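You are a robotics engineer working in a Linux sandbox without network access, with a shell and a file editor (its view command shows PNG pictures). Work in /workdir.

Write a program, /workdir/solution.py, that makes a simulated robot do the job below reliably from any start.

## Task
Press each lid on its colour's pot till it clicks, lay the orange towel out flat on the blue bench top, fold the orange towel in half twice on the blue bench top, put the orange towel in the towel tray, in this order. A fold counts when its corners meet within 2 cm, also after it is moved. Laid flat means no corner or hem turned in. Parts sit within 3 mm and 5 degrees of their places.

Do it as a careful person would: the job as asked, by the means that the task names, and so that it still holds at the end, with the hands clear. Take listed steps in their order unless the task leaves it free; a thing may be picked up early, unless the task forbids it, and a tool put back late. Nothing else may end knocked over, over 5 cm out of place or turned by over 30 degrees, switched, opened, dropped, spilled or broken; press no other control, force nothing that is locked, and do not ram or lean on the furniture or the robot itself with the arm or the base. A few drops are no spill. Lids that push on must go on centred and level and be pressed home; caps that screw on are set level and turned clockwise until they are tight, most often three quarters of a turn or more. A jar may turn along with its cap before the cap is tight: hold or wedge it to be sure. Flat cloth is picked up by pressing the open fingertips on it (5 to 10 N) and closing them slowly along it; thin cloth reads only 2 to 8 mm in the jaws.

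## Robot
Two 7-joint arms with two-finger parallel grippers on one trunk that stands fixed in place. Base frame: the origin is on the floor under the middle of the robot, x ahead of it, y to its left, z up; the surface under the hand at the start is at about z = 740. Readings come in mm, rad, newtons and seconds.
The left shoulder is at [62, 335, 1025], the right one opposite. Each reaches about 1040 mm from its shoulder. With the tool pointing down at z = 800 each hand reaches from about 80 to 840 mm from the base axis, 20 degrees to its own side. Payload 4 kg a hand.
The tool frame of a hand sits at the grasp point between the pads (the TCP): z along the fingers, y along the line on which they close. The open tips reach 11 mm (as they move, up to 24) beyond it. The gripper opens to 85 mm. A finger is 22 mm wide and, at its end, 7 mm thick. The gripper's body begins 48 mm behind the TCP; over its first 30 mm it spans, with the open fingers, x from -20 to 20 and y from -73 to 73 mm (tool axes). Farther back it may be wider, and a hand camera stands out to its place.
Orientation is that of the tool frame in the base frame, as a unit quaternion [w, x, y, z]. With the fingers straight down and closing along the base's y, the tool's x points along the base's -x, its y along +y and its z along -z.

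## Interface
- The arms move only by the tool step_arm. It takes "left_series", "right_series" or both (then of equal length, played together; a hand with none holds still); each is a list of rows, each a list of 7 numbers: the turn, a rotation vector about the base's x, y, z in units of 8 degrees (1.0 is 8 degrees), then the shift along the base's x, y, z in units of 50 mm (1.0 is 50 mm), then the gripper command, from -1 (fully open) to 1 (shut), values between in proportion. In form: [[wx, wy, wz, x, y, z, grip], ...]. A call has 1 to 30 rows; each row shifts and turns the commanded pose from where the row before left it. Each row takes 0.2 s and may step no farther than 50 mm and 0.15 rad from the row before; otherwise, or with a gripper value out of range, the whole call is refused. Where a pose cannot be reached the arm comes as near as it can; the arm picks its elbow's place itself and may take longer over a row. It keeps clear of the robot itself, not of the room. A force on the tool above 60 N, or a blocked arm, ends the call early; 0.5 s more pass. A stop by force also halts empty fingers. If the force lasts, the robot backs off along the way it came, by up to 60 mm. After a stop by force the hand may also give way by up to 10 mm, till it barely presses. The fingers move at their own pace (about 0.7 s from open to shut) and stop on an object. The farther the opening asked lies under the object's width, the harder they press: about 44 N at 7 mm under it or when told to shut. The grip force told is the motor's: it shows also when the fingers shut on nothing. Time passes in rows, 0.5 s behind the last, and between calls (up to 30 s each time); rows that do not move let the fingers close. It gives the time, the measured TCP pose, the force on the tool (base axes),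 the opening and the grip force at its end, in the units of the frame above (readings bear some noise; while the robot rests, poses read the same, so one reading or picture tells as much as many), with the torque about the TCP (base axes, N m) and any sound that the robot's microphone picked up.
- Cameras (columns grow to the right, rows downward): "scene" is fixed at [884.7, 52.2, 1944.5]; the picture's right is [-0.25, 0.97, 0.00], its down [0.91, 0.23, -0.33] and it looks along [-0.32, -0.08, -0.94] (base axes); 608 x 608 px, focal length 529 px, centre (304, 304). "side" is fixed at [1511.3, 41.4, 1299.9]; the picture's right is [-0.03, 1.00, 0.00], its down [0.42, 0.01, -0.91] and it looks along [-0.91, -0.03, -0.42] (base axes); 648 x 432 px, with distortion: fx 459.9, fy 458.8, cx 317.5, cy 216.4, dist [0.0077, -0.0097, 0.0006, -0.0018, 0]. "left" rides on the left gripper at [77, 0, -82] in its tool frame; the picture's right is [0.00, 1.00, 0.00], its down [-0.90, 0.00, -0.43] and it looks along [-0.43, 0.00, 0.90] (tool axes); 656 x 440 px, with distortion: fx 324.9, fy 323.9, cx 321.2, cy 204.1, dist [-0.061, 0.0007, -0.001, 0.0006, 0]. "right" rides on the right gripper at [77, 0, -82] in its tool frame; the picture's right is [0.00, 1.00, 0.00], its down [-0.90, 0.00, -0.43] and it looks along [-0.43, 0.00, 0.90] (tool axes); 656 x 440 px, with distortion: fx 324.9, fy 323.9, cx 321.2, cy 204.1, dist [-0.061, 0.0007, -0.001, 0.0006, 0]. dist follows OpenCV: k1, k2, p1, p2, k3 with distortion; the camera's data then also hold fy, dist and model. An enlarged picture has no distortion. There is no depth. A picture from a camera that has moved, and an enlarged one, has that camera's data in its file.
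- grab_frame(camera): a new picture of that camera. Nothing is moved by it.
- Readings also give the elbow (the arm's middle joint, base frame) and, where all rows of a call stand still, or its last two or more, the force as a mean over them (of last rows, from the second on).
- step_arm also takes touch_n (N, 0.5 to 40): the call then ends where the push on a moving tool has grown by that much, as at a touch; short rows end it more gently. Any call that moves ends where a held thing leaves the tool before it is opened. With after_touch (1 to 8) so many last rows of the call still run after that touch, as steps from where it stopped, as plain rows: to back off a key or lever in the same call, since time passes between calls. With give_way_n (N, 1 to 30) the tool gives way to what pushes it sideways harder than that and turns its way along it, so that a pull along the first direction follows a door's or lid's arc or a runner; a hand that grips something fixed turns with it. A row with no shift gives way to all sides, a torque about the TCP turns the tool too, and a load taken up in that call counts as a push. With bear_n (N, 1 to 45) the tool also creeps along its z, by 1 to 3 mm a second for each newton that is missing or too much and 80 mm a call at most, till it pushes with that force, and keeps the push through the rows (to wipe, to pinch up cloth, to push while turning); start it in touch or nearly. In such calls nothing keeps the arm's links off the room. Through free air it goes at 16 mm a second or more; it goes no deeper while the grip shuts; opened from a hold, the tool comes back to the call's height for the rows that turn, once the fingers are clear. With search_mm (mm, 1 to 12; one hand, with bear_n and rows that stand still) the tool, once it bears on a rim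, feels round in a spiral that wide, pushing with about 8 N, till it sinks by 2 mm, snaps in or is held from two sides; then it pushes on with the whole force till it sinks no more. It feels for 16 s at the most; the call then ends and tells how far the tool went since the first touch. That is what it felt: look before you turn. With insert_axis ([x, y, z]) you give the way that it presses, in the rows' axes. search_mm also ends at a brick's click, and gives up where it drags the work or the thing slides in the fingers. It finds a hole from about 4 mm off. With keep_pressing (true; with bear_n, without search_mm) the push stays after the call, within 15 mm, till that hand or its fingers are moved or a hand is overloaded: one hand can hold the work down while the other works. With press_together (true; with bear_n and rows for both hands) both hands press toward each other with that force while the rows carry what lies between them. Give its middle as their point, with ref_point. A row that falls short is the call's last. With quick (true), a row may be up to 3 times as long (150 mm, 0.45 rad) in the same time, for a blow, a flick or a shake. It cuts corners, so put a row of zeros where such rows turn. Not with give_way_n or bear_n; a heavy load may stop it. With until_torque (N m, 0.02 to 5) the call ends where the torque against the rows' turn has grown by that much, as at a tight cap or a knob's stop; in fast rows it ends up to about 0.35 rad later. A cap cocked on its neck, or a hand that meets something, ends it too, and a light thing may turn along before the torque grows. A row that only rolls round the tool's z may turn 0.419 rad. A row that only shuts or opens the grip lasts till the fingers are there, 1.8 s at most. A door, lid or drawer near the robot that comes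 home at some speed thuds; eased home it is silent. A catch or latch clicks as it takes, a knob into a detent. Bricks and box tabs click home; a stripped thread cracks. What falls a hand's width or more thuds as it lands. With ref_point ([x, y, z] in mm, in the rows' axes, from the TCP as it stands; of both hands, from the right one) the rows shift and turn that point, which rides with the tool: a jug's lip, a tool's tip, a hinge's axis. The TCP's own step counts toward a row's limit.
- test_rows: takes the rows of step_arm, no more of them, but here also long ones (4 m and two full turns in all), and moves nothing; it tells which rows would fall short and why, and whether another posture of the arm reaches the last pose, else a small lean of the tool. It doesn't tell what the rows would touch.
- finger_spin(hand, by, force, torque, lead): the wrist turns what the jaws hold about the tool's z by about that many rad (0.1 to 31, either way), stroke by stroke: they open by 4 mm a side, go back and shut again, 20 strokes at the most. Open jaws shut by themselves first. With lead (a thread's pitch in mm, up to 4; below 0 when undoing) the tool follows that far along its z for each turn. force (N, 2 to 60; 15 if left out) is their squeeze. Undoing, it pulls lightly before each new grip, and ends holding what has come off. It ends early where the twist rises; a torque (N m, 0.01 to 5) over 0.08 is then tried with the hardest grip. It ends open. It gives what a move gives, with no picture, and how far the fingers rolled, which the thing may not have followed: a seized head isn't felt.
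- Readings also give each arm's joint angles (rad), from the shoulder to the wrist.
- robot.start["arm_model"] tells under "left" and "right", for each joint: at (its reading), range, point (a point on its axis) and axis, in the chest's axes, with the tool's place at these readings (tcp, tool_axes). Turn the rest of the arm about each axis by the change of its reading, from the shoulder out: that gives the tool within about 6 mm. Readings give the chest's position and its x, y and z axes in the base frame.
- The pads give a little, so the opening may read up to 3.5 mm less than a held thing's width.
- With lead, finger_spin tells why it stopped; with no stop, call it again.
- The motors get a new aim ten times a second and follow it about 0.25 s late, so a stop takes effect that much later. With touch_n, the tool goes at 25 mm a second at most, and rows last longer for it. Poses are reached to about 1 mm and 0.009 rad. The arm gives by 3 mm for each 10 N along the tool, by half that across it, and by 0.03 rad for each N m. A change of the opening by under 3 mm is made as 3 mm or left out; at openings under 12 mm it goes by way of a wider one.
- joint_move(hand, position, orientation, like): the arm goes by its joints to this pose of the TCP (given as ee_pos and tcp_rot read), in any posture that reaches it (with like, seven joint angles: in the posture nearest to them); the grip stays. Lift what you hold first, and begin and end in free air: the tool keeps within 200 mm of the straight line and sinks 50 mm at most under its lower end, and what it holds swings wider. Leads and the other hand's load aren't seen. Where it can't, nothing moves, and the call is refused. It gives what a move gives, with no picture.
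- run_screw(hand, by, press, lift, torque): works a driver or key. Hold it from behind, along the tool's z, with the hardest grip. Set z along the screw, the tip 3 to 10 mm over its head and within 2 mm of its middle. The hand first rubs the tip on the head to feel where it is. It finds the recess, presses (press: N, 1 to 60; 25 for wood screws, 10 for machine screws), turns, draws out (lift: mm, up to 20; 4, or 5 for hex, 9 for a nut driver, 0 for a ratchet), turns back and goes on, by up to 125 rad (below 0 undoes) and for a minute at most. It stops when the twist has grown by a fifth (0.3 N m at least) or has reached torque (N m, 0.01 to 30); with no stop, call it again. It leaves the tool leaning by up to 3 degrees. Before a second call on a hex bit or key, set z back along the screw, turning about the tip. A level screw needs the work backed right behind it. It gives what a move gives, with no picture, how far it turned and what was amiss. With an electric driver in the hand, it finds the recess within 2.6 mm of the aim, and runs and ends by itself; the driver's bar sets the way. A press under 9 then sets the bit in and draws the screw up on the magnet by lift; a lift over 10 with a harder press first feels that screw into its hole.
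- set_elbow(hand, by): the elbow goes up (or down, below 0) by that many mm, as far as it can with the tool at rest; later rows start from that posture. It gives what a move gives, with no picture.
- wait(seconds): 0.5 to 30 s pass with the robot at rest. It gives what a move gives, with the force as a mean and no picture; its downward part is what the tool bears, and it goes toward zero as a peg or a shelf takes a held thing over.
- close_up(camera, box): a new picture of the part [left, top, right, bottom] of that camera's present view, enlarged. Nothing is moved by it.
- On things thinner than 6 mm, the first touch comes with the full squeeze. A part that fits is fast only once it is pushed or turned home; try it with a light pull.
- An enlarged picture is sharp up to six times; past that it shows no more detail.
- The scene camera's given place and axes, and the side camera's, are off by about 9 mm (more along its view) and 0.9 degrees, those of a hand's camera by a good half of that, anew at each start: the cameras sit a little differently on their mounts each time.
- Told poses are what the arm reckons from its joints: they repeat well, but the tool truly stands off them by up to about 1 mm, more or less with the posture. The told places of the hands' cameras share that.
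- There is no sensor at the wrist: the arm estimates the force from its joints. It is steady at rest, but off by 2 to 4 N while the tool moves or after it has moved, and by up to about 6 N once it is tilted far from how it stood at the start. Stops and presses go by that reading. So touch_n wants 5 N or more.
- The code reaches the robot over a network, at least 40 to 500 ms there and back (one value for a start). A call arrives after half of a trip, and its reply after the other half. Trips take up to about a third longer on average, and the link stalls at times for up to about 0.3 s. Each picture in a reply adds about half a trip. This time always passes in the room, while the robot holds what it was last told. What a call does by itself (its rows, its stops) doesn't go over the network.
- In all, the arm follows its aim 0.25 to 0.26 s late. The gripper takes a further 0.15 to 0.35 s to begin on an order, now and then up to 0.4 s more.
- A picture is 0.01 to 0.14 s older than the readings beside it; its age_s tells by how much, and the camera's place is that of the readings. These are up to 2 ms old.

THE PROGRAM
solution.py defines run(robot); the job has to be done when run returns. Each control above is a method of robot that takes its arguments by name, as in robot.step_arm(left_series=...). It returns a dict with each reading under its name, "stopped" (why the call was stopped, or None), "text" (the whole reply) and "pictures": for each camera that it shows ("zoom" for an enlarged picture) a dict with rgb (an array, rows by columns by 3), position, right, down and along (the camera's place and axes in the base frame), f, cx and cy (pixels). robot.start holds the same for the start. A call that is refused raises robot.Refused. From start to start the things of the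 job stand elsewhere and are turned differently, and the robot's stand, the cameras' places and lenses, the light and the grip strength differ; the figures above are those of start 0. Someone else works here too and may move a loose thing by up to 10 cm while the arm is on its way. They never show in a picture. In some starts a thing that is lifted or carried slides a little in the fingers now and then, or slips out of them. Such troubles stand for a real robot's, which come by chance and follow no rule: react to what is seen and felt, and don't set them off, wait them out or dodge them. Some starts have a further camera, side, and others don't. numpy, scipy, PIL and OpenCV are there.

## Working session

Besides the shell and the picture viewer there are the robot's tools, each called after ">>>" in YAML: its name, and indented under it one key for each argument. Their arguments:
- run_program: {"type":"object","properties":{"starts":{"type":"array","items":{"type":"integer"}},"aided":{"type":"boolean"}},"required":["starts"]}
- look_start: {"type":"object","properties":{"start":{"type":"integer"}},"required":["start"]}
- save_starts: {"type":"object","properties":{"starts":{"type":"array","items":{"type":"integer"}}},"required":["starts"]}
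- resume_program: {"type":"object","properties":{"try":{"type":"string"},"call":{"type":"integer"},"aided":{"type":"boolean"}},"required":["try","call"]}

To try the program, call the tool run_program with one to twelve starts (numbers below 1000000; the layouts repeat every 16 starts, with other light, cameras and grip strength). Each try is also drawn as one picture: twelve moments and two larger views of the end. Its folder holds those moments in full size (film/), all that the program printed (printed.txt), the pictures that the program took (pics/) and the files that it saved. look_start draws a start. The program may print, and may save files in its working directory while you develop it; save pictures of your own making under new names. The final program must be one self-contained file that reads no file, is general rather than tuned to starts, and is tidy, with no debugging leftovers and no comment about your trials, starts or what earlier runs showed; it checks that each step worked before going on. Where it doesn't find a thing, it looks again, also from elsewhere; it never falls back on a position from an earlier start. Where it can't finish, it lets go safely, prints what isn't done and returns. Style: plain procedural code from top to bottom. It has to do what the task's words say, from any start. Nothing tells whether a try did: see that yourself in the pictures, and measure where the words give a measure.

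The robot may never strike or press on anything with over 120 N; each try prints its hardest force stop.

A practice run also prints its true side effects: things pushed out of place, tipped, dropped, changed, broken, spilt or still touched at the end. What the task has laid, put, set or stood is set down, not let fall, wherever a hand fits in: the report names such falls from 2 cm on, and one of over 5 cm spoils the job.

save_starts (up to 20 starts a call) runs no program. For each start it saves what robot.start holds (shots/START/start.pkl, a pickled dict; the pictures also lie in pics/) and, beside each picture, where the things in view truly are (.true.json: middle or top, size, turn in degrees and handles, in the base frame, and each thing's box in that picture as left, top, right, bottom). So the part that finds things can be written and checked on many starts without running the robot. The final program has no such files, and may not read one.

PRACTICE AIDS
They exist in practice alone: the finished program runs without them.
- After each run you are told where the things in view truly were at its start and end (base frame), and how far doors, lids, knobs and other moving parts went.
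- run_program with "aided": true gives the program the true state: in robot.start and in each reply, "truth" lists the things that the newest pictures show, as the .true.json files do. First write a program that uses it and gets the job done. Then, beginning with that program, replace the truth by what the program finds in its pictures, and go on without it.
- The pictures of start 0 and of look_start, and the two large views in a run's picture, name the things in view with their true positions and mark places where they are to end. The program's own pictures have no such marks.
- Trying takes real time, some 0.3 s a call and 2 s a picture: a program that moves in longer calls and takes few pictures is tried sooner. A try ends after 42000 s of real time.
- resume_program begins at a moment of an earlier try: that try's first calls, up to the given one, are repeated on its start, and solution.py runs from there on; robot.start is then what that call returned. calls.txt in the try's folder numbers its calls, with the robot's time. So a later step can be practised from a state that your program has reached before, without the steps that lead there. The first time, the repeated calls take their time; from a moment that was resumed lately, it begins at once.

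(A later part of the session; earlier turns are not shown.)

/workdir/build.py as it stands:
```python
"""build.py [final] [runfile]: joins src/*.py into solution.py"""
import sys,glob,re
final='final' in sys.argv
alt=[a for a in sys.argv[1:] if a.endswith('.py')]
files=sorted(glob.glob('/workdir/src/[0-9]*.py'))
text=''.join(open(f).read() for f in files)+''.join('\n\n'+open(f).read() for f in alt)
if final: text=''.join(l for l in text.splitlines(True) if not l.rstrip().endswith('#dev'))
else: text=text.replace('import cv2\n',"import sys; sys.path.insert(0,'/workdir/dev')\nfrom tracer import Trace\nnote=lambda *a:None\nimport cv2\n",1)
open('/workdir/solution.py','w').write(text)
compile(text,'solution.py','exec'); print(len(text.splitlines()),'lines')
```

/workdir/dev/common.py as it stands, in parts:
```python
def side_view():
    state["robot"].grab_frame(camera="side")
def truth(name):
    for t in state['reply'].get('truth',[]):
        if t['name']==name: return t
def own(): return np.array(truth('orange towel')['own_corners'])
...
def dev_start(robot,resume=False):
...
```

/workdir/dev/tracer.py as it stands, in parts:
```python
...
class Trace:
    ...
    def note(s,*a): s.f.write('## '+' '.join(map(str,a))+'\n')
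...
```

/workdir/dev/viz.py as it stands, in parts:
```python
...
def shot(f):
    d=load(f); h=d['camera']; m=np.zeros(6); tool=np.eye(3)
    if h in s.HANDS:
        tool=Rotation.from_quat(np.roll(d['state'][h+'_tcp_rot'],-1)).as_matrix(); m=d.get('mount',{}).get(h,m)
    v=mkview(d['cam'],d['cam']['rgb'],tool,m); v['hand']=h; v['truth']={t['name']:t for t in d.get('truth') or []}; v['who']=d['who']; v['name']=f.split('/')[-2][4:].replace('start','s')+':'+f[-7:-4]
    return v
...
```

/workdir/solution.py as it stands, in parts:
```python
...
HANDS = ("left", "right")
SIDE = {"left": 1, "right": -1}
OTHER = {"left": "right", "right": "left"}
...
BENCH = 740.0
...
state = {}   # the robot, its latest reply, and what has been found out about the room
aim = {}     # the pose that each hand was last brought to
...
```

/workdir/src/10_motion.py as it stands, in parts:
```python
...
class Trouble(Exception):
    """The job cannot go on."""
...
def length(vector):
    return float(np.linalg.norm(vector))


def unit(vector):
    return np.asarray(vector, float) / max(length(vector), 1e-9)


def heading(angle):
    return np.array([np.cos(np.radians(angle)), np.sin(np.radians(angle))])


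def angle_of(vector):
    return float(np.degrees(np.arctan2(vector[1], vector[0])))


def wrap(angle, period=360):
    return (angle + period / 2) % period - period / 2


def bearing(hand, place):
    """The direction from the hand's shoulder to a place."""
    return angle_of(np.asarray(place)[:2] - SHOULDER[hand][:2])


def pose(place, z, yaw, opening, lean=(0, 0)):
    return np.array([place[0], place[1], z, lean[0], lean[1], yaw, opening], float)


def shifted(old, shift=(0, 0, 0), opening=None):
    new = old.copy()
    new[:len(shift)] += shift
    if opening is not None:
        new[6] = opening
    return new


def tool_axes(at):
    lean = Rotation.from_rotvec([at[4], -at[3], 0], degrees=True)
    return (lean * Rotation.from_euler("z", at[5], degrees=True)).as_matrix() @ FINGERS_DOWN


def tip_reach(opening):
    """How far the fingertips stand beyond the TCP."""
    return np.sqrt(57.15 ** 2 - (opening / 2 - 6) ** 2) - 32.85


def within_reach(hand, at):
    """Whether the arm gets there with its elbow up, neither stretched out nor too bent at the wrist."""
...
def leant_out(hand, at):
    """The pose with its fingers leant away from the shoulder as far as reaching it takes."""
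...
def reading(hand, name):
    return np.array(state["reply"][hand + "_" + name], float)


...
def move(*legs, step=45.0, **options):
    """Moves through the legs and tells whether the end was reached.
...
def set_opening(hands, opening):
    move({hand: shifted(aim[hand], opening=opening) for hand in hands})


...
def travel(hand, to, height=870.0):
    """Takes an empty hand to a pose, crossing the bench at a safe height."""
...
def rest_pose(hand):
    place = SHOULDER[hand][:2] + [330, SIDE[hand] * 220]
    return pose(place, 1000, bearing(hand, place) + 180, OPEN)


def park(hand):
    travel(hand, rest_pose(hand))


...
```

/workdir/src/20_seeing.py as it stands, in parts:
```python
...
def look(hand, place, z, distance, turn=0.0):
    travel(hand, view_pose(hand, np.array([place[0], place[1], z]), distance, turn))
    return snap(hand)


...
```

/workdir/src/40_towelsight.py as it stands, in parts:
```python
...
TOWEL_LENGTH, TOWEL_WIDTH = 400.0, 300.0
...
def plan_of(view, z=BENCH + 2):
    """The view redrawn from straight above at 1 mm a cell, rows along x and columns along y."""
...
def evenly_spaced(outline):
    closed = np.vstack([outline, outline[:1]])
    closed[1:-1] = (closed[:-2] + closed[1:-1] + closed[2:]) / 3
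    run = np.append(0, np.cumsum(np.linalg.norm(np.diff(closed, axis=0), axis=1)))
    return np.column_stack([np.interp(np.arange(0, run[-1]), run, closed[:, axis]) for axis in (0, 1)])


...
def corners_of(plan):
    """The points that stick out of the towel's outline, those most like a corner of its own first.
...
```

```bash
cd /workdir && cat dev/exp2.py dev/tracer.py dev/show.py dev/viz.py dev/brief.py; ls runs/009_start0 runs/009_start0/film; cat runs/009_start0/calls.txt | head -80
```

```text
def trial(hand,c,opening,inset,force,mode,direction):
    inward=c['inward']
    if direction=='bis': place=c['tip']+inward*(inset+opening/2); closing=inward
    elif direction=='across': place=c['tip']+inward*inset; closing=np.array([-inward[1],inward[0]])
    elif direction=='hem': place=c['tip']+c['side']*15+c['hem']*(inset+opening/2); closing=c['hem']
    at=pinch_pose(hand,place,closing,3,opening)
    travel(hand,shifted(at,[0,0,30]),height=at[2]+30)
    move({hand: shifted(at, [0, 0, 10])}, {hand: at, "step": 5})
    at=aim[hand]; t=state['reply']['time']
    if mode=='two': move({hand: at, "rows": 2}, {hand: shifted(at, opening=opening/2)}, {hand: shifted(at, opening=0)}, bear_n=force)
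    else:
        n=int(opening/4); ws=[opening*(1-k/n) for k in range(1,n+1)]; ws=[w if w>=10 else 0 for w in ws]
        sweep=np.append(closing,0)*(opening/2/n if mode=='anchor' else 0.05)
        move({hand: at, "rows": 2}, *[{hand: shifted(at,sweep*(k+1),w)} for k,w in enumerate(ws)],{"rows":2}, bear_n=force)
    w0,g0,t=thickness(hand),float(reading(hand,'grasp_force')),state['reply']['time']-t
    low=shifted(aim[hand],[0,0,3]); i=np.argmin(np.linalg.norm(own()[:,:2]-c['tip'],axis=1))
    move({hand:shifted(low,[*(inward*30),70])},step=20)
    w1=thickness(hand); z=own()[i][2]
    move({hand:shifted(low,[0,0,3])},step=20)
    let_go([hand],opening+15)
    note('TRIAL',direction,opening,inset,force,mode,f'w={w0} g={g0} t={t:.1f} lifted w={w1} z={z:.0f} back={np.round(own()[i][:2]-c["tip"])}')
def run(robot):
    dev_start(robot)
    V=[(38,5,7,'two','bis'),(38,5,7,'slow','bis'),(38,18,7,'two','bis'),(38,18,7,'slow','bis'),(56,5,7,'slow','bis'),(56,16,7,'slow','bis'),(56,16,7,'two','bis'),(56,-6,7,'slow','bis'),
       (46,14,10,'slow','bis'),(46,14,4,'slow','bis'),(46,14,7,'anchor','bis'),(44,32,7,'slow','across'),(44,10,7,'slow','hem')]
    hand,held=take_hold(overview())
    for _ in range(2):
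        corner=take_lowest_corner(hand)
        if corner: break
    near=state['near']
    carry(both_holding(near + 280, 300, 330, 0))
    carry(both_holding(near + 390, 300, 380, 0), {"rows": 2}, step=30)
    side_view()
    carry(both_holding(near + 330, 220, 380, 0), both_holding(near + 70, 65, 380, 0), step=28)
    let_go(HANDS)
    cs=[c for c in corners_of(overview()) if c['flaw']<1 and c['inward'][0]<-.5]
    c=cs[0]; hand='left' if c['tip'][1]>state['middle'] else 'right'; park(OTHER[hand])
    k=state['n']*5
    for j in range(len(V)):
        c=examine(hand,c)
        if c is None or c['flaw']>1.2: break
        trial(hand,c,*V[(k+j)%len(V)])
"""Development wrapper: writes each call, its reply and the truth to trace.txt; keeps pictures with their state."""
import numpy as np, time, pickle, sys, builtins, cv2
class Trace:
    def __init__(s,robot):
        s.r=robot; s.start=robot.start; s.Refused=robot.Refused; s.f=open('trace.txt','w',buffering=1); s.n=0; s.t0=time.time(); s.state=robot.start
    def note(s,*a): s.f.write('## '+' '.join(map(str,a))+'\n')
    def __getattr__(s,name):
        def call(**kw):
            try: r=getattr(s.r,name)(**kw)
            except s.Refused as e:
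                s.f.write(f'REFUSED {name} {e}\n'); raise
            s.n+=1
            opts={k:(len(v) if k.endswith('series') else v) for k,v in kw.items() if k not in('like','orientation')}
            fr=sys._getframe(1); who=[]
            while fr and fr.f_code.co_name!='run' and len(who)<4: who.append(fr.f_code.co_name); fr=fr.f_back
            line=f"{s.n} {name[:4]} {'<'.join(w for w in who if w not in('move','<genexpr>'))} {' '.join(f'{k[:5]}={v}' for k,v in opts.items())}"
            if 'time' in r:
                s.state=r
                line+=f" t={r['time']} real={time.time()-s.t0:.0f}"
                for h in('left','right'):
                    if h+'_series' in kw or kw.get('hand')==h: line+=f"\n     {h[0]} {r[h+'_ee_pos']} F={r[h+'_ft_force']} w={r[h+'_gripper_width']} g={r[h+'_grasp_force']} q={np.round(r[h+'_joint angles'],1).tolist()}"
                ex=[l for l in r['text'].split('\n') if not l.startswith(('time','left_','right_','chest')) and 'joints allow' not in l]
                if ex: line+='\n     !! '+' | '.join(ex)
                for t in r.get('truth',[]):
                    if t['name']=='orange towel':
                        x=f"\n     towel {np.round(t['own_corners']).astype(int).tolist()} open={t['lies_open']} top={t['top_z']}"
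                        if x!=getattr(s,'__dict__').get('lt'): line+=x; s.lt=x
                    elif 'lid' in t['name']:
                        x=(t['centre'],t['tilt'])
                        if x!=s.__dict__.get(t['name']): line+=f"\n     {t['name']} {x}"; s.__dict__[t['name']]=x
            elif name=='test_rows': line+=' '+r['text']
            for c,p in r['pictures'].items():
                q={k:v for k,v in p.items() if k!='rgb'}; q['jpg']=cv2.imencode('.png',p['rgb'])[1]
                pickle.dump(dict(mount=dict(sys._getframe(1).f_globals.get('mount',{})),cam=q,camera=kw.get('camera'),who=who,truth=r.get('truth'),state={k:v for k,v in s.state.items() if k not in('pictures','text')}),open(f'shot_{s.n:03d}.pkl','wb'))
            s.f.write(line+'\n')
            return r
        return call
def load(f):
    d=pickle.load(open(f,'rb')); d['cam']['rgb']=cv2.imdecode(d['cam'].pop('jpg'),1); return d
"""show.py RUN a-b,c cols size: plans (or raw pictures for fixed cameras) of shots"""
import sys; sys.path.insert(0,'/workdir/dev')
from viz import *
cols=int(sys.argv[2]); size=int(sys.argv[3]); ims=[]
for item in sys.argv[1].split(' '):
    run,sel=item.split(':'); raw=sel.endswith('r'); sel=sel.rstrip('r')
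    for f in sorted(glob.glob(f'/workdir/runs/{run}/shot_*.pkl')):
        n=int(f[-7:-4])
        if any(int(p.split('-')[0])<=n<=int(p.split('-')[-1]) for p in sel.split(',')):
            v=shot(f)
            if v['hand'] in s.HANDS and not raw: ims.append(draw(v,size))
            else:
                im=(v['rgb'][...,::-1]*255).astype(np.uint8)
                if v['hand']=='side' and im.shape[1]==648: im=im[:,108:540]
                k=size/max(im.shape[:2]); im=cv2.resize(im,None,fx=k,fy=k,interpolation=cv2.INTER_AREA)
                im=cv2.copyMakeBorder(im,0,size-im.shape[0],0,size-im.shape[1],0); cv2.putText(im,v['name'],(4,16),0,.5,(0,255,255),2); ims.append(im)
grid(ims,cols); print(len(ims))
import sys,glob,json,os; sys.path.insert(0,'/workdir'); sys.path.insert(0,'/workdir/dev')
import numpy as np, cv2, importlib, pickle
import solution as s
from tracer import load
from scipy.spatial.transform import Rotation
def mkview(p,rgb,tool=np.eye(3),m=np.zeros(6)):
    sm=cv2.GaussianBlur(rgb,(0,0),.8).astype(np.float32)/255
    return dict(rgb=sm,hsv=cv2.cvtColor(sm,cv2.COLOR_RGB2HSV),tool=tool,place=np.array(p['position'])+tool@m[:3],axes=Rotation.from_rotvec(tool@m[3:]).as_matrix()@np.column_stack([p['right'],p['down'],p['along']]),
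      lens=np.array([[p['f'],0,p['cx']],[0,p.get('fy',p['f']),p['cy']],[0,0,1]],float),distortion=np.array(p.get('dist',np.zeros(5)),float))
def shot(f):
    d=load(f); h=d['camera']; m=np.zeros(6); tool=np.eye(3)
    if h in s.HANDS:
        tool=Rotation.from_quat(np.roll(d['state'][h+'_tcp_rot'],-1)).as_matrix(); m=d.get('mount',{}).get(h,m)
    v=mkview(d['cam'],d['cam']['rgb'],tool,m); v['hand']=h; v['truth']={t['name']:t for t in d.get('truth') or []}; v['who']=d['who']; v['name']=f.split('/')[-2][4:].replace('start','s')+':'+f[-7:-4]
    return v
def draw(v,size=600,plan=None,centre=None,span=None):
    plan=plan or s.plan_of(v); im=np.ascontiguousarray((plan['rgb'][...,::-1]*255).astype(np.uint8))
    P=lambda p:(int(round(p[1]-s.PLAN_ORIGIN[1])),int(round(p[0]-s.PLAN_ORIGIN[0])))
    for p in plan['outline']: im[P(p)[::-1]]=(255,0,0)
    for c in s.corners_of(plan):
        col=(0,255,0) if c['flaw']<1 else (0,0,255)
        cv2.line(im,P(c['tip']),P(c['tip']+45*c['hem']),col,2); cv2.line(im,P(c['tip']),P(c['tip']+45*c['side']),col,1)
        cv2.putText(im,f"{c['flaw']:.1f}/{np.argmax(c['flaws'])}",P(c['tip']-c['inward']*22+[0,-22]),0,.5,(0,0,0),2)
    t=v.get('truth',{}).get('orange towel')
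    if t:
        for i,c in enumerate(t['own_corners']): cv2.circle(im,P(c),4,(255,0,255),-1 if c[2]<752 else 1)
    if centre is None:
        a=v['axes'][:,2]; centre=(v['place']+a*(742-v['place'][2])/a[2])[:2]
    span=span or min(700,(v['place'][2]-740)*1.6)
    k=size/span; c=P(centre); im=cv2.warpAffine(im,np.array([[k,0,size/2-k*c[0]],[0,k,size/2-k*c[1]]]),(size,size))
    cv2.putText(im,v.get('name',''),(4,16),0,.5,(0,255,255),2)
    return im
def grid(ims,cols,out='/workdir/v/a.png'):
    ims=list(ims)
    while len(ims)%cols: ims.append(ims[0]*0)
    cv2.imwrite(out,np.vstack([np.hstack(ims[i:i+cols]) for i in range(0,len(ims),cols)]))
"""brief.py RUN [width] [from] [to]: notes and odd events of a trace"""
import sys,glob,re
W=int(sys.argv[2]) if len(sys.argv)>2 else 130
a=int(sys.argv[3]) if len(sys.argv)>3 else 0; b=int(sys.argv[4]) if len(sys.argv)>4 else 10**6
for run in sorted(glob.glob('/workdir/runs/'+sys.argv[1])):
    print('==',run[14:]); n=0; head=''
    for l in open(run+'/trace.txt'):
        l=l.rstrip()
        if re.match(r'\d+ ',l): n=int(l.split()[0]); head=l.split()[2]
        if not a<=n<=b: continue
        if l.startswith('##') and not l.startswith(('## calib','## flat?','## examine','## trailing')) or l.startswith('REF'): print(n,re.sub(r'array|np.float64|\s+(?=\s)|\.(?=[,\] ])','',l[3:])[:W])
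        elif '!!' in l and 'changed by as much' not in l and 'pushes with' not in l: print(n,head[:34],l.strip()[3:W])
runs/009_start0:
calls.txt
film
film.png
pics
printed.txt
shot_005.pkl
shot_009.pkl
shot_012.pkl
shot_020.pkl
shot_023.pkl
shot_029.pkl
shot_036.pkl
shot_040.pkl
shot_050.pkl
shot_060.pkl
shot_070.pkl
shot_080.pkl
shot_090.pkl
shot_100.pkl
solution.py
trace.txt

runs/009_start0/film:
00_0s.png
01_17s.png
02_39s.png
03_58s.png
04_79s.png
05_93s.png
06_119s.png
07_132s.png
08_158s.png
09_182s.png
10_219s.png
11_239s.png
1 8.1 s joint_move
2 16.8 s joint_move
3 21.4 s step_arm
4 22.3 s step_arm
5 22.4 s grab_frame
6 27.2 s step_arm
7 32.5 s step_arm
8 34.1 s step_arm
9 34.2 s grab_frame
10 38.8 s step_arm
11 39.6 s step_arm
12 39.8 s grab_frame
13 41.7 s step_arm
14 43.0 s step_arm
15 50.3 s step_arm
16 54.5 s step_arm
17 58.2 s step_arm
18 62.7 s step_arm
19 63.6 s step_arm
20 63.7 s grab_frame
21 67.4 s step_arm
22 68.3 s step_arm
23 68.5 s grab_frame
24 70.7 s step_arm
25 72.0 s step_arm
26 78.8 s step_arm
27 80.9 s step_arm
28 82.8 s step_arm
29 83.0 s grab_frame
30 86.8 s step_arm
31 88.4 s step_arm
32 89.8 s step_arm
33 92.9 s step_arm
34 96.5 s step_arm
35 97.4 s step_arm
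36 97.6 s grab_frame
37 102.2 s step_arm
38 106.9 s step_arm
39 107.7 s step_arm
40 107.9 s grab_frame
41 110.1 s step_arm
42 111.4 s step_arm
43 118.7 s step_arm
44 120.2 s step_arm
45 122.4 s step_arm
46 123.8 s step_arm
47 125.5 s step_arm
48 127.7 s step_arm
49 128.6 s step_arm
50 128.7 s grab_frame
51 131.2 s step_arm
52 132.4 s step_arm
53 137.1 s step_arm
54 138.6 s step_arm
55 140.8 s step_arm
56 142.5 s step_arm
57 144.7 s step_arm
58 146.5 s step_arm
59 147.4 s step_arm
60 147.6 s grab_frame
61 149.7 s step_arm
62 151.0 s step_arm
63 158.2 s step_arm
64 159.7 s step_arm
65 161.9 s step_arm
66 163.6 s step_arm
67 165.1 s step_arm
68 167.3 s step_arm
69 168.9 s step_arm
70 169.1 s grab_frame
71 171.3 s step_arm
72 172.5 s step_arm
73 182.0 s step_arm
74 183.5 s step_arm
75 185.0 s step_arm
76 186.6 s step_arm
77 188.1 s step_arm
78 189.9 s step_arm
79 190.8 s step_arm
80 190.9 s grab_frame
```

View /workdir/v/a.png

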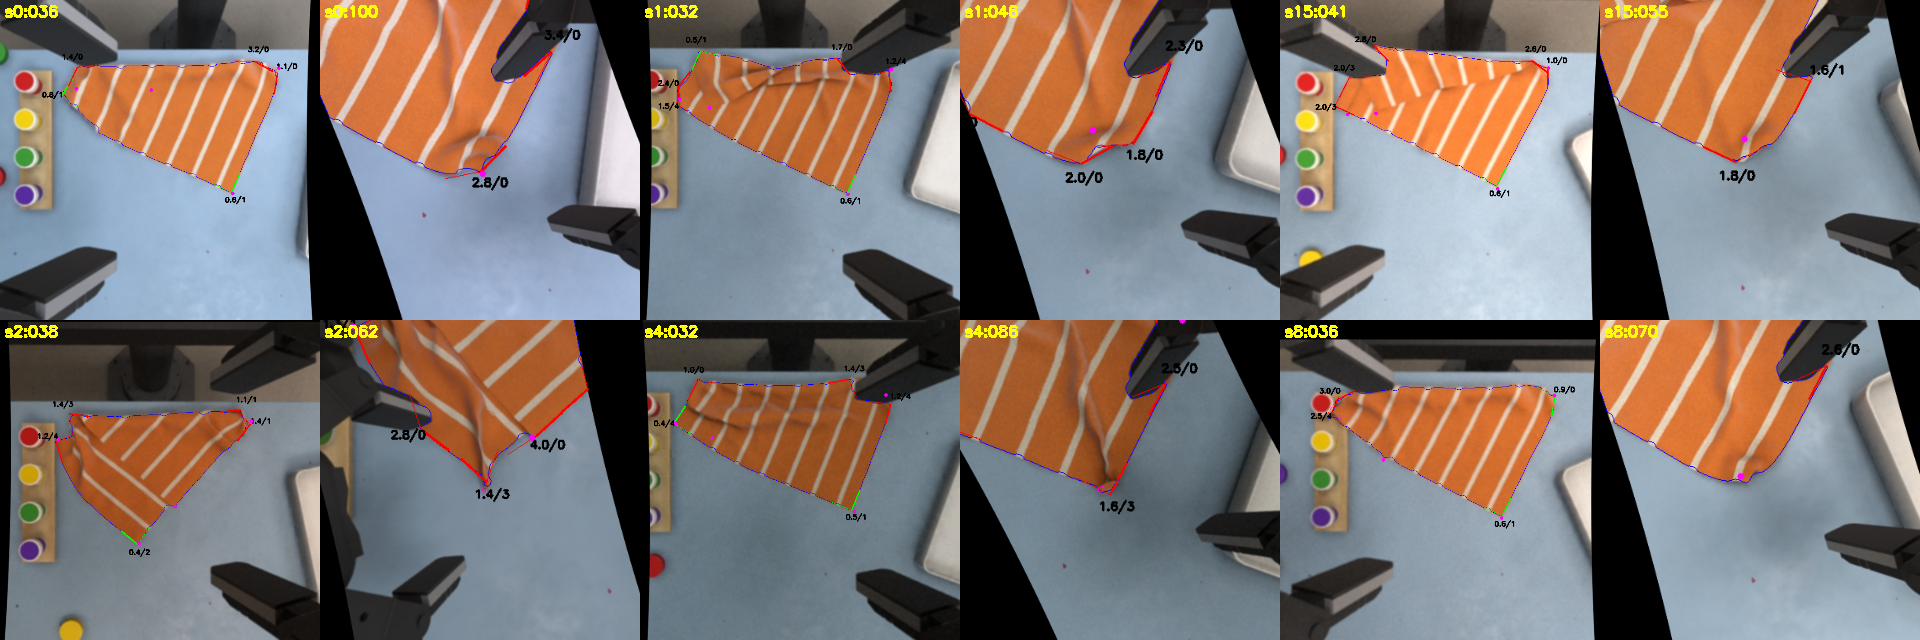

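View /workdir/start0/pics/000_scene.png

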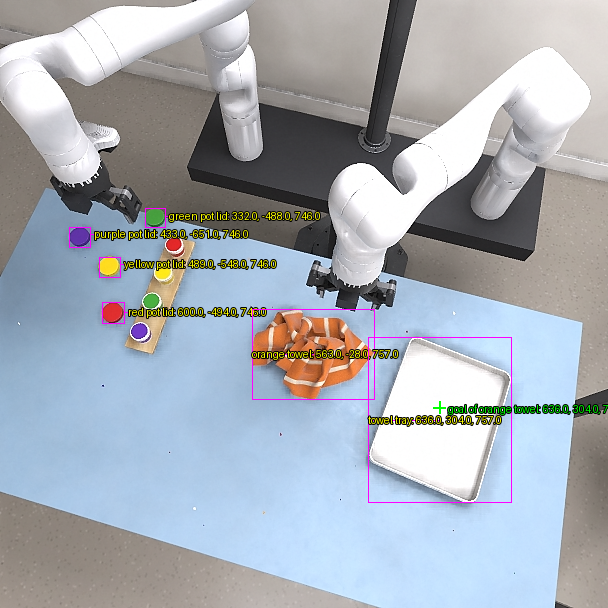

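```bash
cd /workdir && cat > src/50_handling.py <<'EOF'


# ---------------------------------------------------------------- handling the towel

PINCH_OPENING = 38.0
PINCH_DEPTH = 24.0   # the jaws' middle goes that far in from a corner's tip


class Lost(Exception):
    """The towel is not in the fingers that should hold it."""


def thickness(hand):
    return float(reading(hand, "gripper_width"))


def has_cloth(hand):
    return aim[hand][6] == 0 and thickness(hand) >= 0.8


def tips_pose(place, height, yaw, opening, lean):
    """The pose that has its fingertips over a place, their lowest edge that high above the bench."""
    at = pose(place, BENCH + height + 11 * np.sin(np.radians(length(lean))), yaw, opening, lean)
    return shifted(at, -tool_axes(at)[:, 2] * tip_reach(opening))


def pinch_yaw(hand, place, inward):
    """A yaw that closes the fingers along `inward` and leaves the wrist room to turn."""
    middle = bearing(hand, place) + 180
    turn = wrap(angle_of(inward) - 90 * SIDE[hand] - middle)
    return middle + (turn if abs(turn) <= 135 else wrap(turn + 180))


def level_pose(hand, place, height, yaw, opening):
    """A pose with both fingertips equally high, at that yaw or as near it as the reach allows."""
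    outward = bearing(hand, place)
    askew = wrap(yaw - outward, 180)
    for swivel in (0, 15, 30, 45, 60, 75, 90):
        eased = np.sign(askew) * min(swivel, abs(askew))
        for lean in range(0, 25 + swivel // 3, 2):
            at = tips_pose(place, height, yaw - eased, opening, lean * heading(outward + askew - eased))
            if within_reach(hand, at) and within_reach(hand, shifted(at, [0, 0, 40])):
                return at
    raise Lost


def pinch(grips, pile=6.0):
    """Presses the open fingertips on cloth at most `pile` high, closes them slowly and tells if they hold it.

    `grips` gives each hand's place, and the direction in which the cloth leads away from its fingers.
    """
    low = {hand: level_pose(hand, place, -2, pinch_yaw(hand, place, inward), PINCH_OPENING)
           for hand, (place, inward) in grips.items()}
    if not all(travel(hand, shifted(at, [0, 0, pile + 30]), height=at[2] + 90) for hand, at in low.items()):
        return False
    move({hand: shifted(at, [0, 0, pile + 6]) for hand, at in low.items()}, step=15)
    move(low, step=5, touch_n=6)
    openings = [*np.arange(PINCH_OPENING - 4, 11, -4), 0]
    # Rows that also shift a little do not wait for the fingers, which then close evenly.
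    closing = [{hand: shifted(aim[hand], [0.05 * row], opening) for hand in grips}
               for row, opening in enumerate(openings, 1)]
    move({"rows": 2}, *closing, {"rows": 2}, bear_n=7)
    for hand, (place, inward) in grips.items():
        state["twist"][hand] = angle_of(inward) - aim[hand][5]
        note('pinched', hand, np.round(place), 'w', thickness(hand), 'g', reading(hand, 'grasp_force'), 'lean', round(length(aim[hand][3:5])))  #dev
    if all(has_cloth(hand) for hand in grips):
        return True
    let_go(grips)
    return False


def pinch_corner(hand, corner):
    grip = (corner["tip"] + PINCH_DEPTH * corner["inward"], corner["inward"])
    return pinch({hand: grip}, 10.0 if corner["flaw"] < 1 else 30.0)


def let_go(hands, opening=55.0):
    set_opening(hands, opening)
    move({hand: leant_out(hand, shifted(aim[hand], [0, 0, np.clip(870 - aim[hand][2], 0, 70)])) for hand in hands},
         step=20)


def holding(hand, place, height, inward):
    """The pose that holds the pinched cloth over a place, leading away from the fingers along `inward`."""
    outward = bearing(hand, place)
    yaw = outward + 180 + np.clip(wrap(angle_of(inward) - state["twist"][hand] - outward - 180), -140, 140)
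    if height < 30:
        return level_pose(hand, place, height, yaw, 0)
    for lean in range(0, 72, 2):
        at = tips_pose(place, height, yaw, 0, lean * heading(outward))
        if within_reach(hand, at):
            break
    return at


def both_holding(middle, height, span, line=90.0, splay=0.0):
    """Both hands either side of a place, `line` pointing from the right one to the left one.

    The cloth leads from each hand toward the other, turned to the left of that line by `splay`.
    """
    return {hand: holding(hand, middle + SIDE[hand] * heading(line) * span / 2, height,
                          -SIDE[hand] * heading(line - SIDE[hand] * splay)) for hand in HANDS}


def carry(*legs, step=40.0):
    """Moves hands that hold the towel, and makes sure that they still do."""
    arrived = move(*legs, step=step)
    if not arrived or not all(has_cloth(hand) for hand in HANDS if any(hand in leg for leg in legs)):
        raise Lost


def fingertips(hand):
    return aim[hand][:3] + tool_axes(aim[hand])[:, 2] * tip_reach(aim[hand][6])


def laying_path(free_end, direction, hanging):
    """Places and heights for a hold that lets cloth touch down trailing and lays it out along a direction."""
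    stations = [(-70, hanging + 25), (0, hanging - 20), (hanging / 2 + 15, hanging / 2 - 10),
                (hanging - 40, 28), (hanging - 3, 12), (hanging, 4)]
    return [(free_end + way * direction, height) for way, height in stations]


def lift_and_lay(free_end, direction, hanging, span, splay):
    """Lifts the towel with both hands till it hangs free, then lays it out and lets go."""
    middle = (fingertips("left") + fingertips("right"))[:2] / 2
    line = angle_of(fingertips("left") - fingertips("right"))
    turn = wrap(angle_of(direction) + 90 - line, 180)
    path = laying_path(free_end, direction, hanging)
    over = zone_place(200)
    carry({hand: leant_out(hand, shifted(aim[hand], [0, 0, 25])) for hand in HANDS}, step=10)
    carry(*[both_holding(middle + part * (over - middle), 30 + part * (hanging + 10), span - 6,
                         line + part * turn, splay) for part in (0.25, 0.5, 0.75, 1)], {"rows": 2}, step=30)
    carry(both_holding(path[0][0], hanging + 35, span, line + turn, splay), {"rows": 3}, step=25)
    side_view()  #dev
    carry(*[both_holding(place, height, span, line + turn, splay) for place, height in path], step=22)
    let_go(HANDS)


def zone_place(depth, aside=0.0):
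    """A place on the free strip of bench between the pots and the tray, that far in from the near edge."""
    return np.array([state["near"] + depth, state["middle"] + aside])


def park_if_near(hand):
    if length(aim[hand][:3] - rest_pose(hand)[:3]) > 30:
        park(hand)


def put_down():
    """Lowers whatever the hands still hold onto the free strip of bench and lets go of it."""
    holders = [hand for hand in HANDS if has_cloth(hand)]
    if len(holders) == 2:
        move(both_holding(zone_place(330), 330, 200))
    for hand in HANDS:
        if hand not in holders[:1]:
            let_go([hand])
            park(hand)
    for hand in holders[:1]:
        inward = (0, -SIDE[hand])
        move({hand: holding(hand, zone_place(400), 420, inward)},
             {hand: holding(hand, zone_place(110), 40, inward), "step": 30})
        let_go([hand])


def examine(hand, corner):
    """Looks straight down on a point of the outline from close by; gives it as seen from there, or None."""
    turn = wrap(pinch_yaw(hand, corner["tip"], corner["inward"]) - bearing(hand, corner["tip"]) - 180)
    plan = plan_of(look(hand, corner["tip"] + 10 * corner["inward"], BENCH, 250, np.clip(turn, -90, 90)))
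    close = [other for other in corners_of(plan) if length(other["tip"] - corner["tip"]) < 40]
    note('examine', hand, np.round(corner['tip']), [(np.round(c['tip']), c['flaws']) for c in close])  #dev
    return close[0] if close else None


def overview(distance=520.0):
    """A plan of the whole towel, wherever it lies."""
    for depth, aside in ((230, 0), (230, 200), (230, -200), (430, 0), (230, 400), (230, -400)):
        place = zone_place(depth, aside)
        for _ in range(3):
            eye = "left" if place[1] > -120 else "right"
            park_if_near(OTHER[eye])
            target = place + [0, SIDE[eye] * distance / 10]
            plan = plan_of(look(eye, target, BENCH, distance, -SIDE[eye] * 90 - bearing(eye, target)))
            if len(plan["outline"]) == 0:
                break
            seen = (plan["outline"].min(0) + plan["outline"].max(0)) / 2
            if abs(seen[1] - place[1]) < 35 and abs(seen[0] - place[0]) < 120:
                break
            place = seen
        if len(plan["outline"]):
            return plan
    raise Trouble("the towel was not found")
EOF
cat > src/60_spread.py <<'EOF'


# ---------------------------------------------------------------- laying it out flat

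def take_hold(plan):
    """Pinches the towel at its best corner, or at whatever sticks out; gives the hand."""
    for corner in corners_of(plan)[:4]:
        hand = "left" if corner["inward"][1] < 0 else "right"
        park_if_near(OTHER[hand])
        corner = examine(hand, corner)
        if corner and pinch_corner(hand, corner):
            return hand
    raise Lost


def take_lowest_corner(hand):
    """Hangs the towel from a hand, trails its lowest corner out on the bench, and pinches it with the other."""
    other, side = OTHER[hand], SIDE[hand]
    rise = leant_out(hand, shifted(aim[hand], [0, 0, max(0.0, 930 - aim[hand][2])]))
    park_if_near(other)
    carry({hand: rise}, {hand: holding(hand, zone_place(210, -side * 130), 520, (0, -side))}, {"rows": 3})
    carry({hand: holding(hand, zone_place(210, side * 210), 215, (0, -side))}, step=30)
    expected = zone_place(210, -side * 110)
    plan = plan_of(look(other, expected, BENCH, 400, side * 90 - bearing(other, expected)))
    trailing = [corner for corner in corners_of(plan)
                if side * (corner["tip"][1] - expected[1]) < 130 and side * corner["inward"][1] > -0.2]
    note('trailing', [(np.round(c['tip']), c['flaws']) for c in trailing])  #dev
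    trailing.sort(key=lambda corner: 60 * np.clip(corner["flaw"], 1, 2) + side * corner["tip"][1])
    for corner in trailing[:2]:
        corner = examine(other, corner)
        if corner and pinch_corner(other, corner):
            return True
    return False


def lay_as_triangle(plan):
    """Holds the towel by two opposite ends and lays it down, which bares a corner and a hem on top."""
    hand = take_hold(plan)
    if not any(take_lowest_corner(hand) for _ in range(2)):
        raise Lost
    carry(both_holding(zone_place(280), 300, 330))
    carry(both_holding(zone_place(400), 300, 375), {"rows": 2}, step=30)
    carry(both_holding(zone_place(340), 220, 375), both_holding(zone_place(90), 60, 375),
          both_holding(zone_place(70), 30, 365), step=28)
    let_go(HANDS)


def lay_from_hem(clean, other, run):
    """Takes the towel by both ends of a hem and lays it out along the free strip."""
    first = "left" if other["tip"][1] > clean["tip"][1] else "right"
    park_if_near(OTHER[first])
    seen = examine(first, other)
    if seen and (seen["flaw"] < 1 or length(seen["tip"] - other["tip"]) < 15):
        other = seen if seen["flaw"] < 1 else dict(other, tip=seen["tip"])
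    if not pinch_corner(first, other):
        raise Lost
    carry({first: shifted(aim[first], [*(25 * other["inward"] + 15 * other["hem"]), 14])}, step=12)
    clean = examine(OTHER[first], clean)
    if not clean or not pinch_corner(OTHER[first], clean):
        raise Lost
    held = (PINCH_DEPTH + PINCH_OPENING / 2) * np.sqrt(0.5)
    span, hanging = run - 2 * held - 3, TOWEL_LENGTH - held
    if clean["side"][0] < 0:
        lift_and_lay(zone_place(28), heading(0), hanging, span, 45)
    else:
        lift_and_lay(zone_place(28 + TOWEL_LENGTH), heading(180), hanging, span, -45)


def spread_towel():
    """Gives the corners of the towel once it lies flat."""
    for _ in range(state.get("rounds", 8)):
        plan = overview()
        corners = flat_corners(plan)
        if corners is not None:
            return corners
        hem = bare_hem(plan)
        note('ACTION', 'triangle' if hem is None else ('hem', np.round(hem[0]['tip']), round(hem[0]['flaw'], 1), np.round(hem[1]['tip']), round(hem[1]['flaw'], 1), round(hem[2])))  #dev
        try:
            if hem is None:
                lay_as_triangle(plan)
            else:
                lay_from_hem(*hem)
        except Lost:
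            note('LOST')  #dev
            put_down()
    raise Trouble("the towel was not laid out flat")
EOF
rm src/50_spread.py
cat >> src/40_towelsight.py <<'EOF'


def along_hem(plan, corner):
    """Follows the outline from a corner along its hem; gives how far it runs smoothly, and the end as a corner."""
    points = evenly_spaced(plan["outline"])
    start = np.argmin(np.linalg.norm(points - corner["tip"], axis=1))
    track = max((np.take(points, start + way * np.arange(340), 0, mode="wrap") for way in (1, -1)),
                key=lambda track: (track[40] - track[0]) @ corner["hem"])
    for end in range(60, 320):
        back = unit(track[end - 55] - track[end])
        if unit(track[end] - track[end + 12]) @ back < np.cos(np.radians(40)):
            break
    end += 4
    side = np.array([-back[1], back[0]])
    side *= np.sign(side @ corner["side"])
    run = sum(length(step) for step in np.diff([corner["tip"], *track[40:end - 20:40], track[end]], axis=0))
    return run, {"tip": track[end], "hem": back, "side": side, "inward": unit(back + side), "flaw": 2.0}


def bare_hem(plan):
    """The best hem that lies open to the hands: its clean corner, its other end and its length; or None."""
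    corners = corners_of(plan)
    choices = []
    for corner in corners:
        if corner["flaw"] < 1:
            run, end = along_hem(plan, corner)
            match = [other for other in corners if length(other["tip"] - end["tip"]) < 14]
            if match and match[0]["flaw"] < 1 and match[0]["hem"] @ end["hem"] > 0.8:
                end = match[0]
            if 200 < run < TOWEL_WIDTH + 16:
                choices.append((corner, end, min(run, TOWEL_WIDTH)))
    return max(choices, key=lambda hem: hem[2] - 20 * hem[1]["flaw"], default=None)


def flat_corners(plan):
    """The four corners in turn if the towel lies flat and open, else None."""
    corners = [corner["tip"] for corner in corners_of(plan) if corner["flaw"] < 1.3]
    note('flat?', [(np.round(c['tip']), c['flaws']) for c in corners_of(plan)])  #dev
    if len(corners) != 4:
        return None
    middle = np.mean(corners, 0)
    corners = np.array(sorted(corners, key=lambda tip: angle_of(tip - middle)))
    sides = np.sort(np.linalg.norm(corners - np.roll(corners, 1, 0), axis=1))
    area = cv2.contourArea(plan["outline"].astype(np.float32)) / (TOWEL_LENGTH * TOWEL_WIDTH)
    note('sides', np.round(sides), 'area', round(area, 3))  #dev
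    full_size = np.all(np.abs(sides - np.repeat([TOWEL_WIDTH, TOWEL_LENGTH], 2)) < 14)
    return corners if full_size and area > 0.95 else None
EOF
cat > dev/exp3.py <<'EOF'
def report(tag):
    state['reply']=state['robot'].grab_frame(camera='side')|{k:v for k,v in state['reply'].items() if k not in('truth','pictures')}
    o=own(); t=truth('orange towel'); d=lambda i,j:round(length(o[i,:2]-o[j,:2]))
    note('REPORT',tag,'hems',d(0,1),d(3,2),'sides',d(0,3),d(1,2),'diag',d(0,2),d(1,3),'top',t['top_z'],'open',t['lies_open'],np.round(o).astype(int).tolist())
def fold_pair(centre,along,crease,depth,direction,final_centre):
    across=np.array([-along[1],along[0]])
    grips={h:(centre+SIDE[h]*along*(crease/2-18),across) for h in HANDS}
    if not pinch(grips,10): raise Lost
    hanging=depth-PINCH_OPENING/2
    lift_and_lay(final_centre-direction*depth/2,direction,hanging,crease-36,90)
def fold_single(hand,centre,across,depth,direction,final_centre):
    park_if_near(OTHER[hand])
    if not pinch({hand:(centre,across)},12): raise Lost
    hanging=depth-PINCH_OPENING/2
    path=laying_path(final_centre-direction*depth/2,direction,hanging)
    carry({hand:holding(hand,centre,hanging+40,across)},{'rows':2},step=20)
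    carry({hand:holding(hand,path[0][0],hanging+35,across)},{'rows':3},step=25)
    side_view()
    carry(*[{hand:holding(hand,p,h,across)} for p,h in path],step=22)
    let_go([hand])
def box(plan):
    (cx,cy),(a,b),ang=cv2.minAreaRect(plan['outline'].astype(np.float32))
    if a<b: a,b,ang=b,a,ang+90
    note('box',round(cx),round(cy),round(a),round(b),round(ang))
    return np.array([cx,cy]),heading(ang),heading(ang+90)
def folds(c,variant):
    centre=c.mean(0); e=[c[1]-c[0]+c[2]-c[3],c[2]-c[1]+c[3]-c[0]]; e.sort(key=length); short,long_=unit(e[0]),unit(e[1])
    short*=np.sign(short[1]); long_*=np.sign(long_[0])
    if variant==0:
        fold_pair(centre,short,300,200,heading(0),zone_place(190))
        report('fold1'); centre,lo,sh=box(overview()); sh*=np.sign(sh[0])
        fold_pair(centre,-sh,200,150,heading(90),zone_place(190))
    else:
        fold_pair(centre,-long_,400,150,heading(90),zone_place(230))
        report('fold1'); centre,lo,sh=box(overview()); lo*=np.sign(lo[0])
        fold_single('left',centre,lo,200,heading(0),zone_place(190))
    report('fold2'); box(overview())
def run(robot):
    dev_start(robot); state['rounds']=4
    c=spread_towel(); report('flat')
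    folds(c,{0:0,1:1,2:0,3:1,4:0,5:1,6:0,8:1,10:0,12:1,13:0,15:1}[state['n']])
EOF
python3 build.py dev/common.py dev/exp3.py && cat > /tmp/t.py <<'EOF'
import sys; sys.path.insert(0,'/workdir/dev')
from viz import *
for r,n in (('0',36),('1',32),('15',41),('2',38),('4',32),('8',36)):
    v=shot(f'/workdir/runs/009_start{r}/shot_{n:03d}.pkl'); h=s.bare_hem(s.plan_of(v))
    print(r, h and (h[0]['tip'].round(),h[1]['tip'].round(),h[1]['inward'].round(2),round(h[1]['flaw'],1),round(h[2])), np.round(v['truth']['orange towel']['own_corners'])[:,:2].tolist())
EOF
python3 /tmp/t.py
```

```text
1028 lines
0 (array([636.,  23.]), array([372., 119.]), array([ 0.61, -0.79]), 2.0, 283) [[412.0, -152.0], [409.0, -316.0], [638.0, 26.0], [364.0, 127.0]]
1 (array([640., 152.]), array([373., 244.]), array([ 0.68, -0.73]), 2.0, 286) [[453.0, -149.0], [434.0, -214.0], [642.0, 154.0], [369.0, 249.0]]
15 (array([612.,  40.]), array([356., 151.]), array([ 0.63, -0.78]), 2.0, 283) [[453.0, -224.0], [455.0, -286.0], [618.0, 42.0], [354.0, 153.0]]
2 (array([637., -40.]), array([ 414., -220.]), array([0.44, 0.9 ]), 2.0, 293) [[635.0, -37.0], [408.0, -214.0], [554.0, 42.0], [367.0, 209.0]]
4 (array([575., 125.]), array([347., 208.]), array([ 0.45, -0.89]), 2.0, 243) [[417.0, -180.0], [385.0, -260.0], [578.0, 131.0], [323.0, 200.0]]
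8 (array([274.,  87.]), array([537., -29.]), array([-0.96, -0.29]), np.float64(0.6), 287) [[413.0, -288.0], [320.0, -384.0], [540.0, -29.0], [272.0, 86.0]]
```

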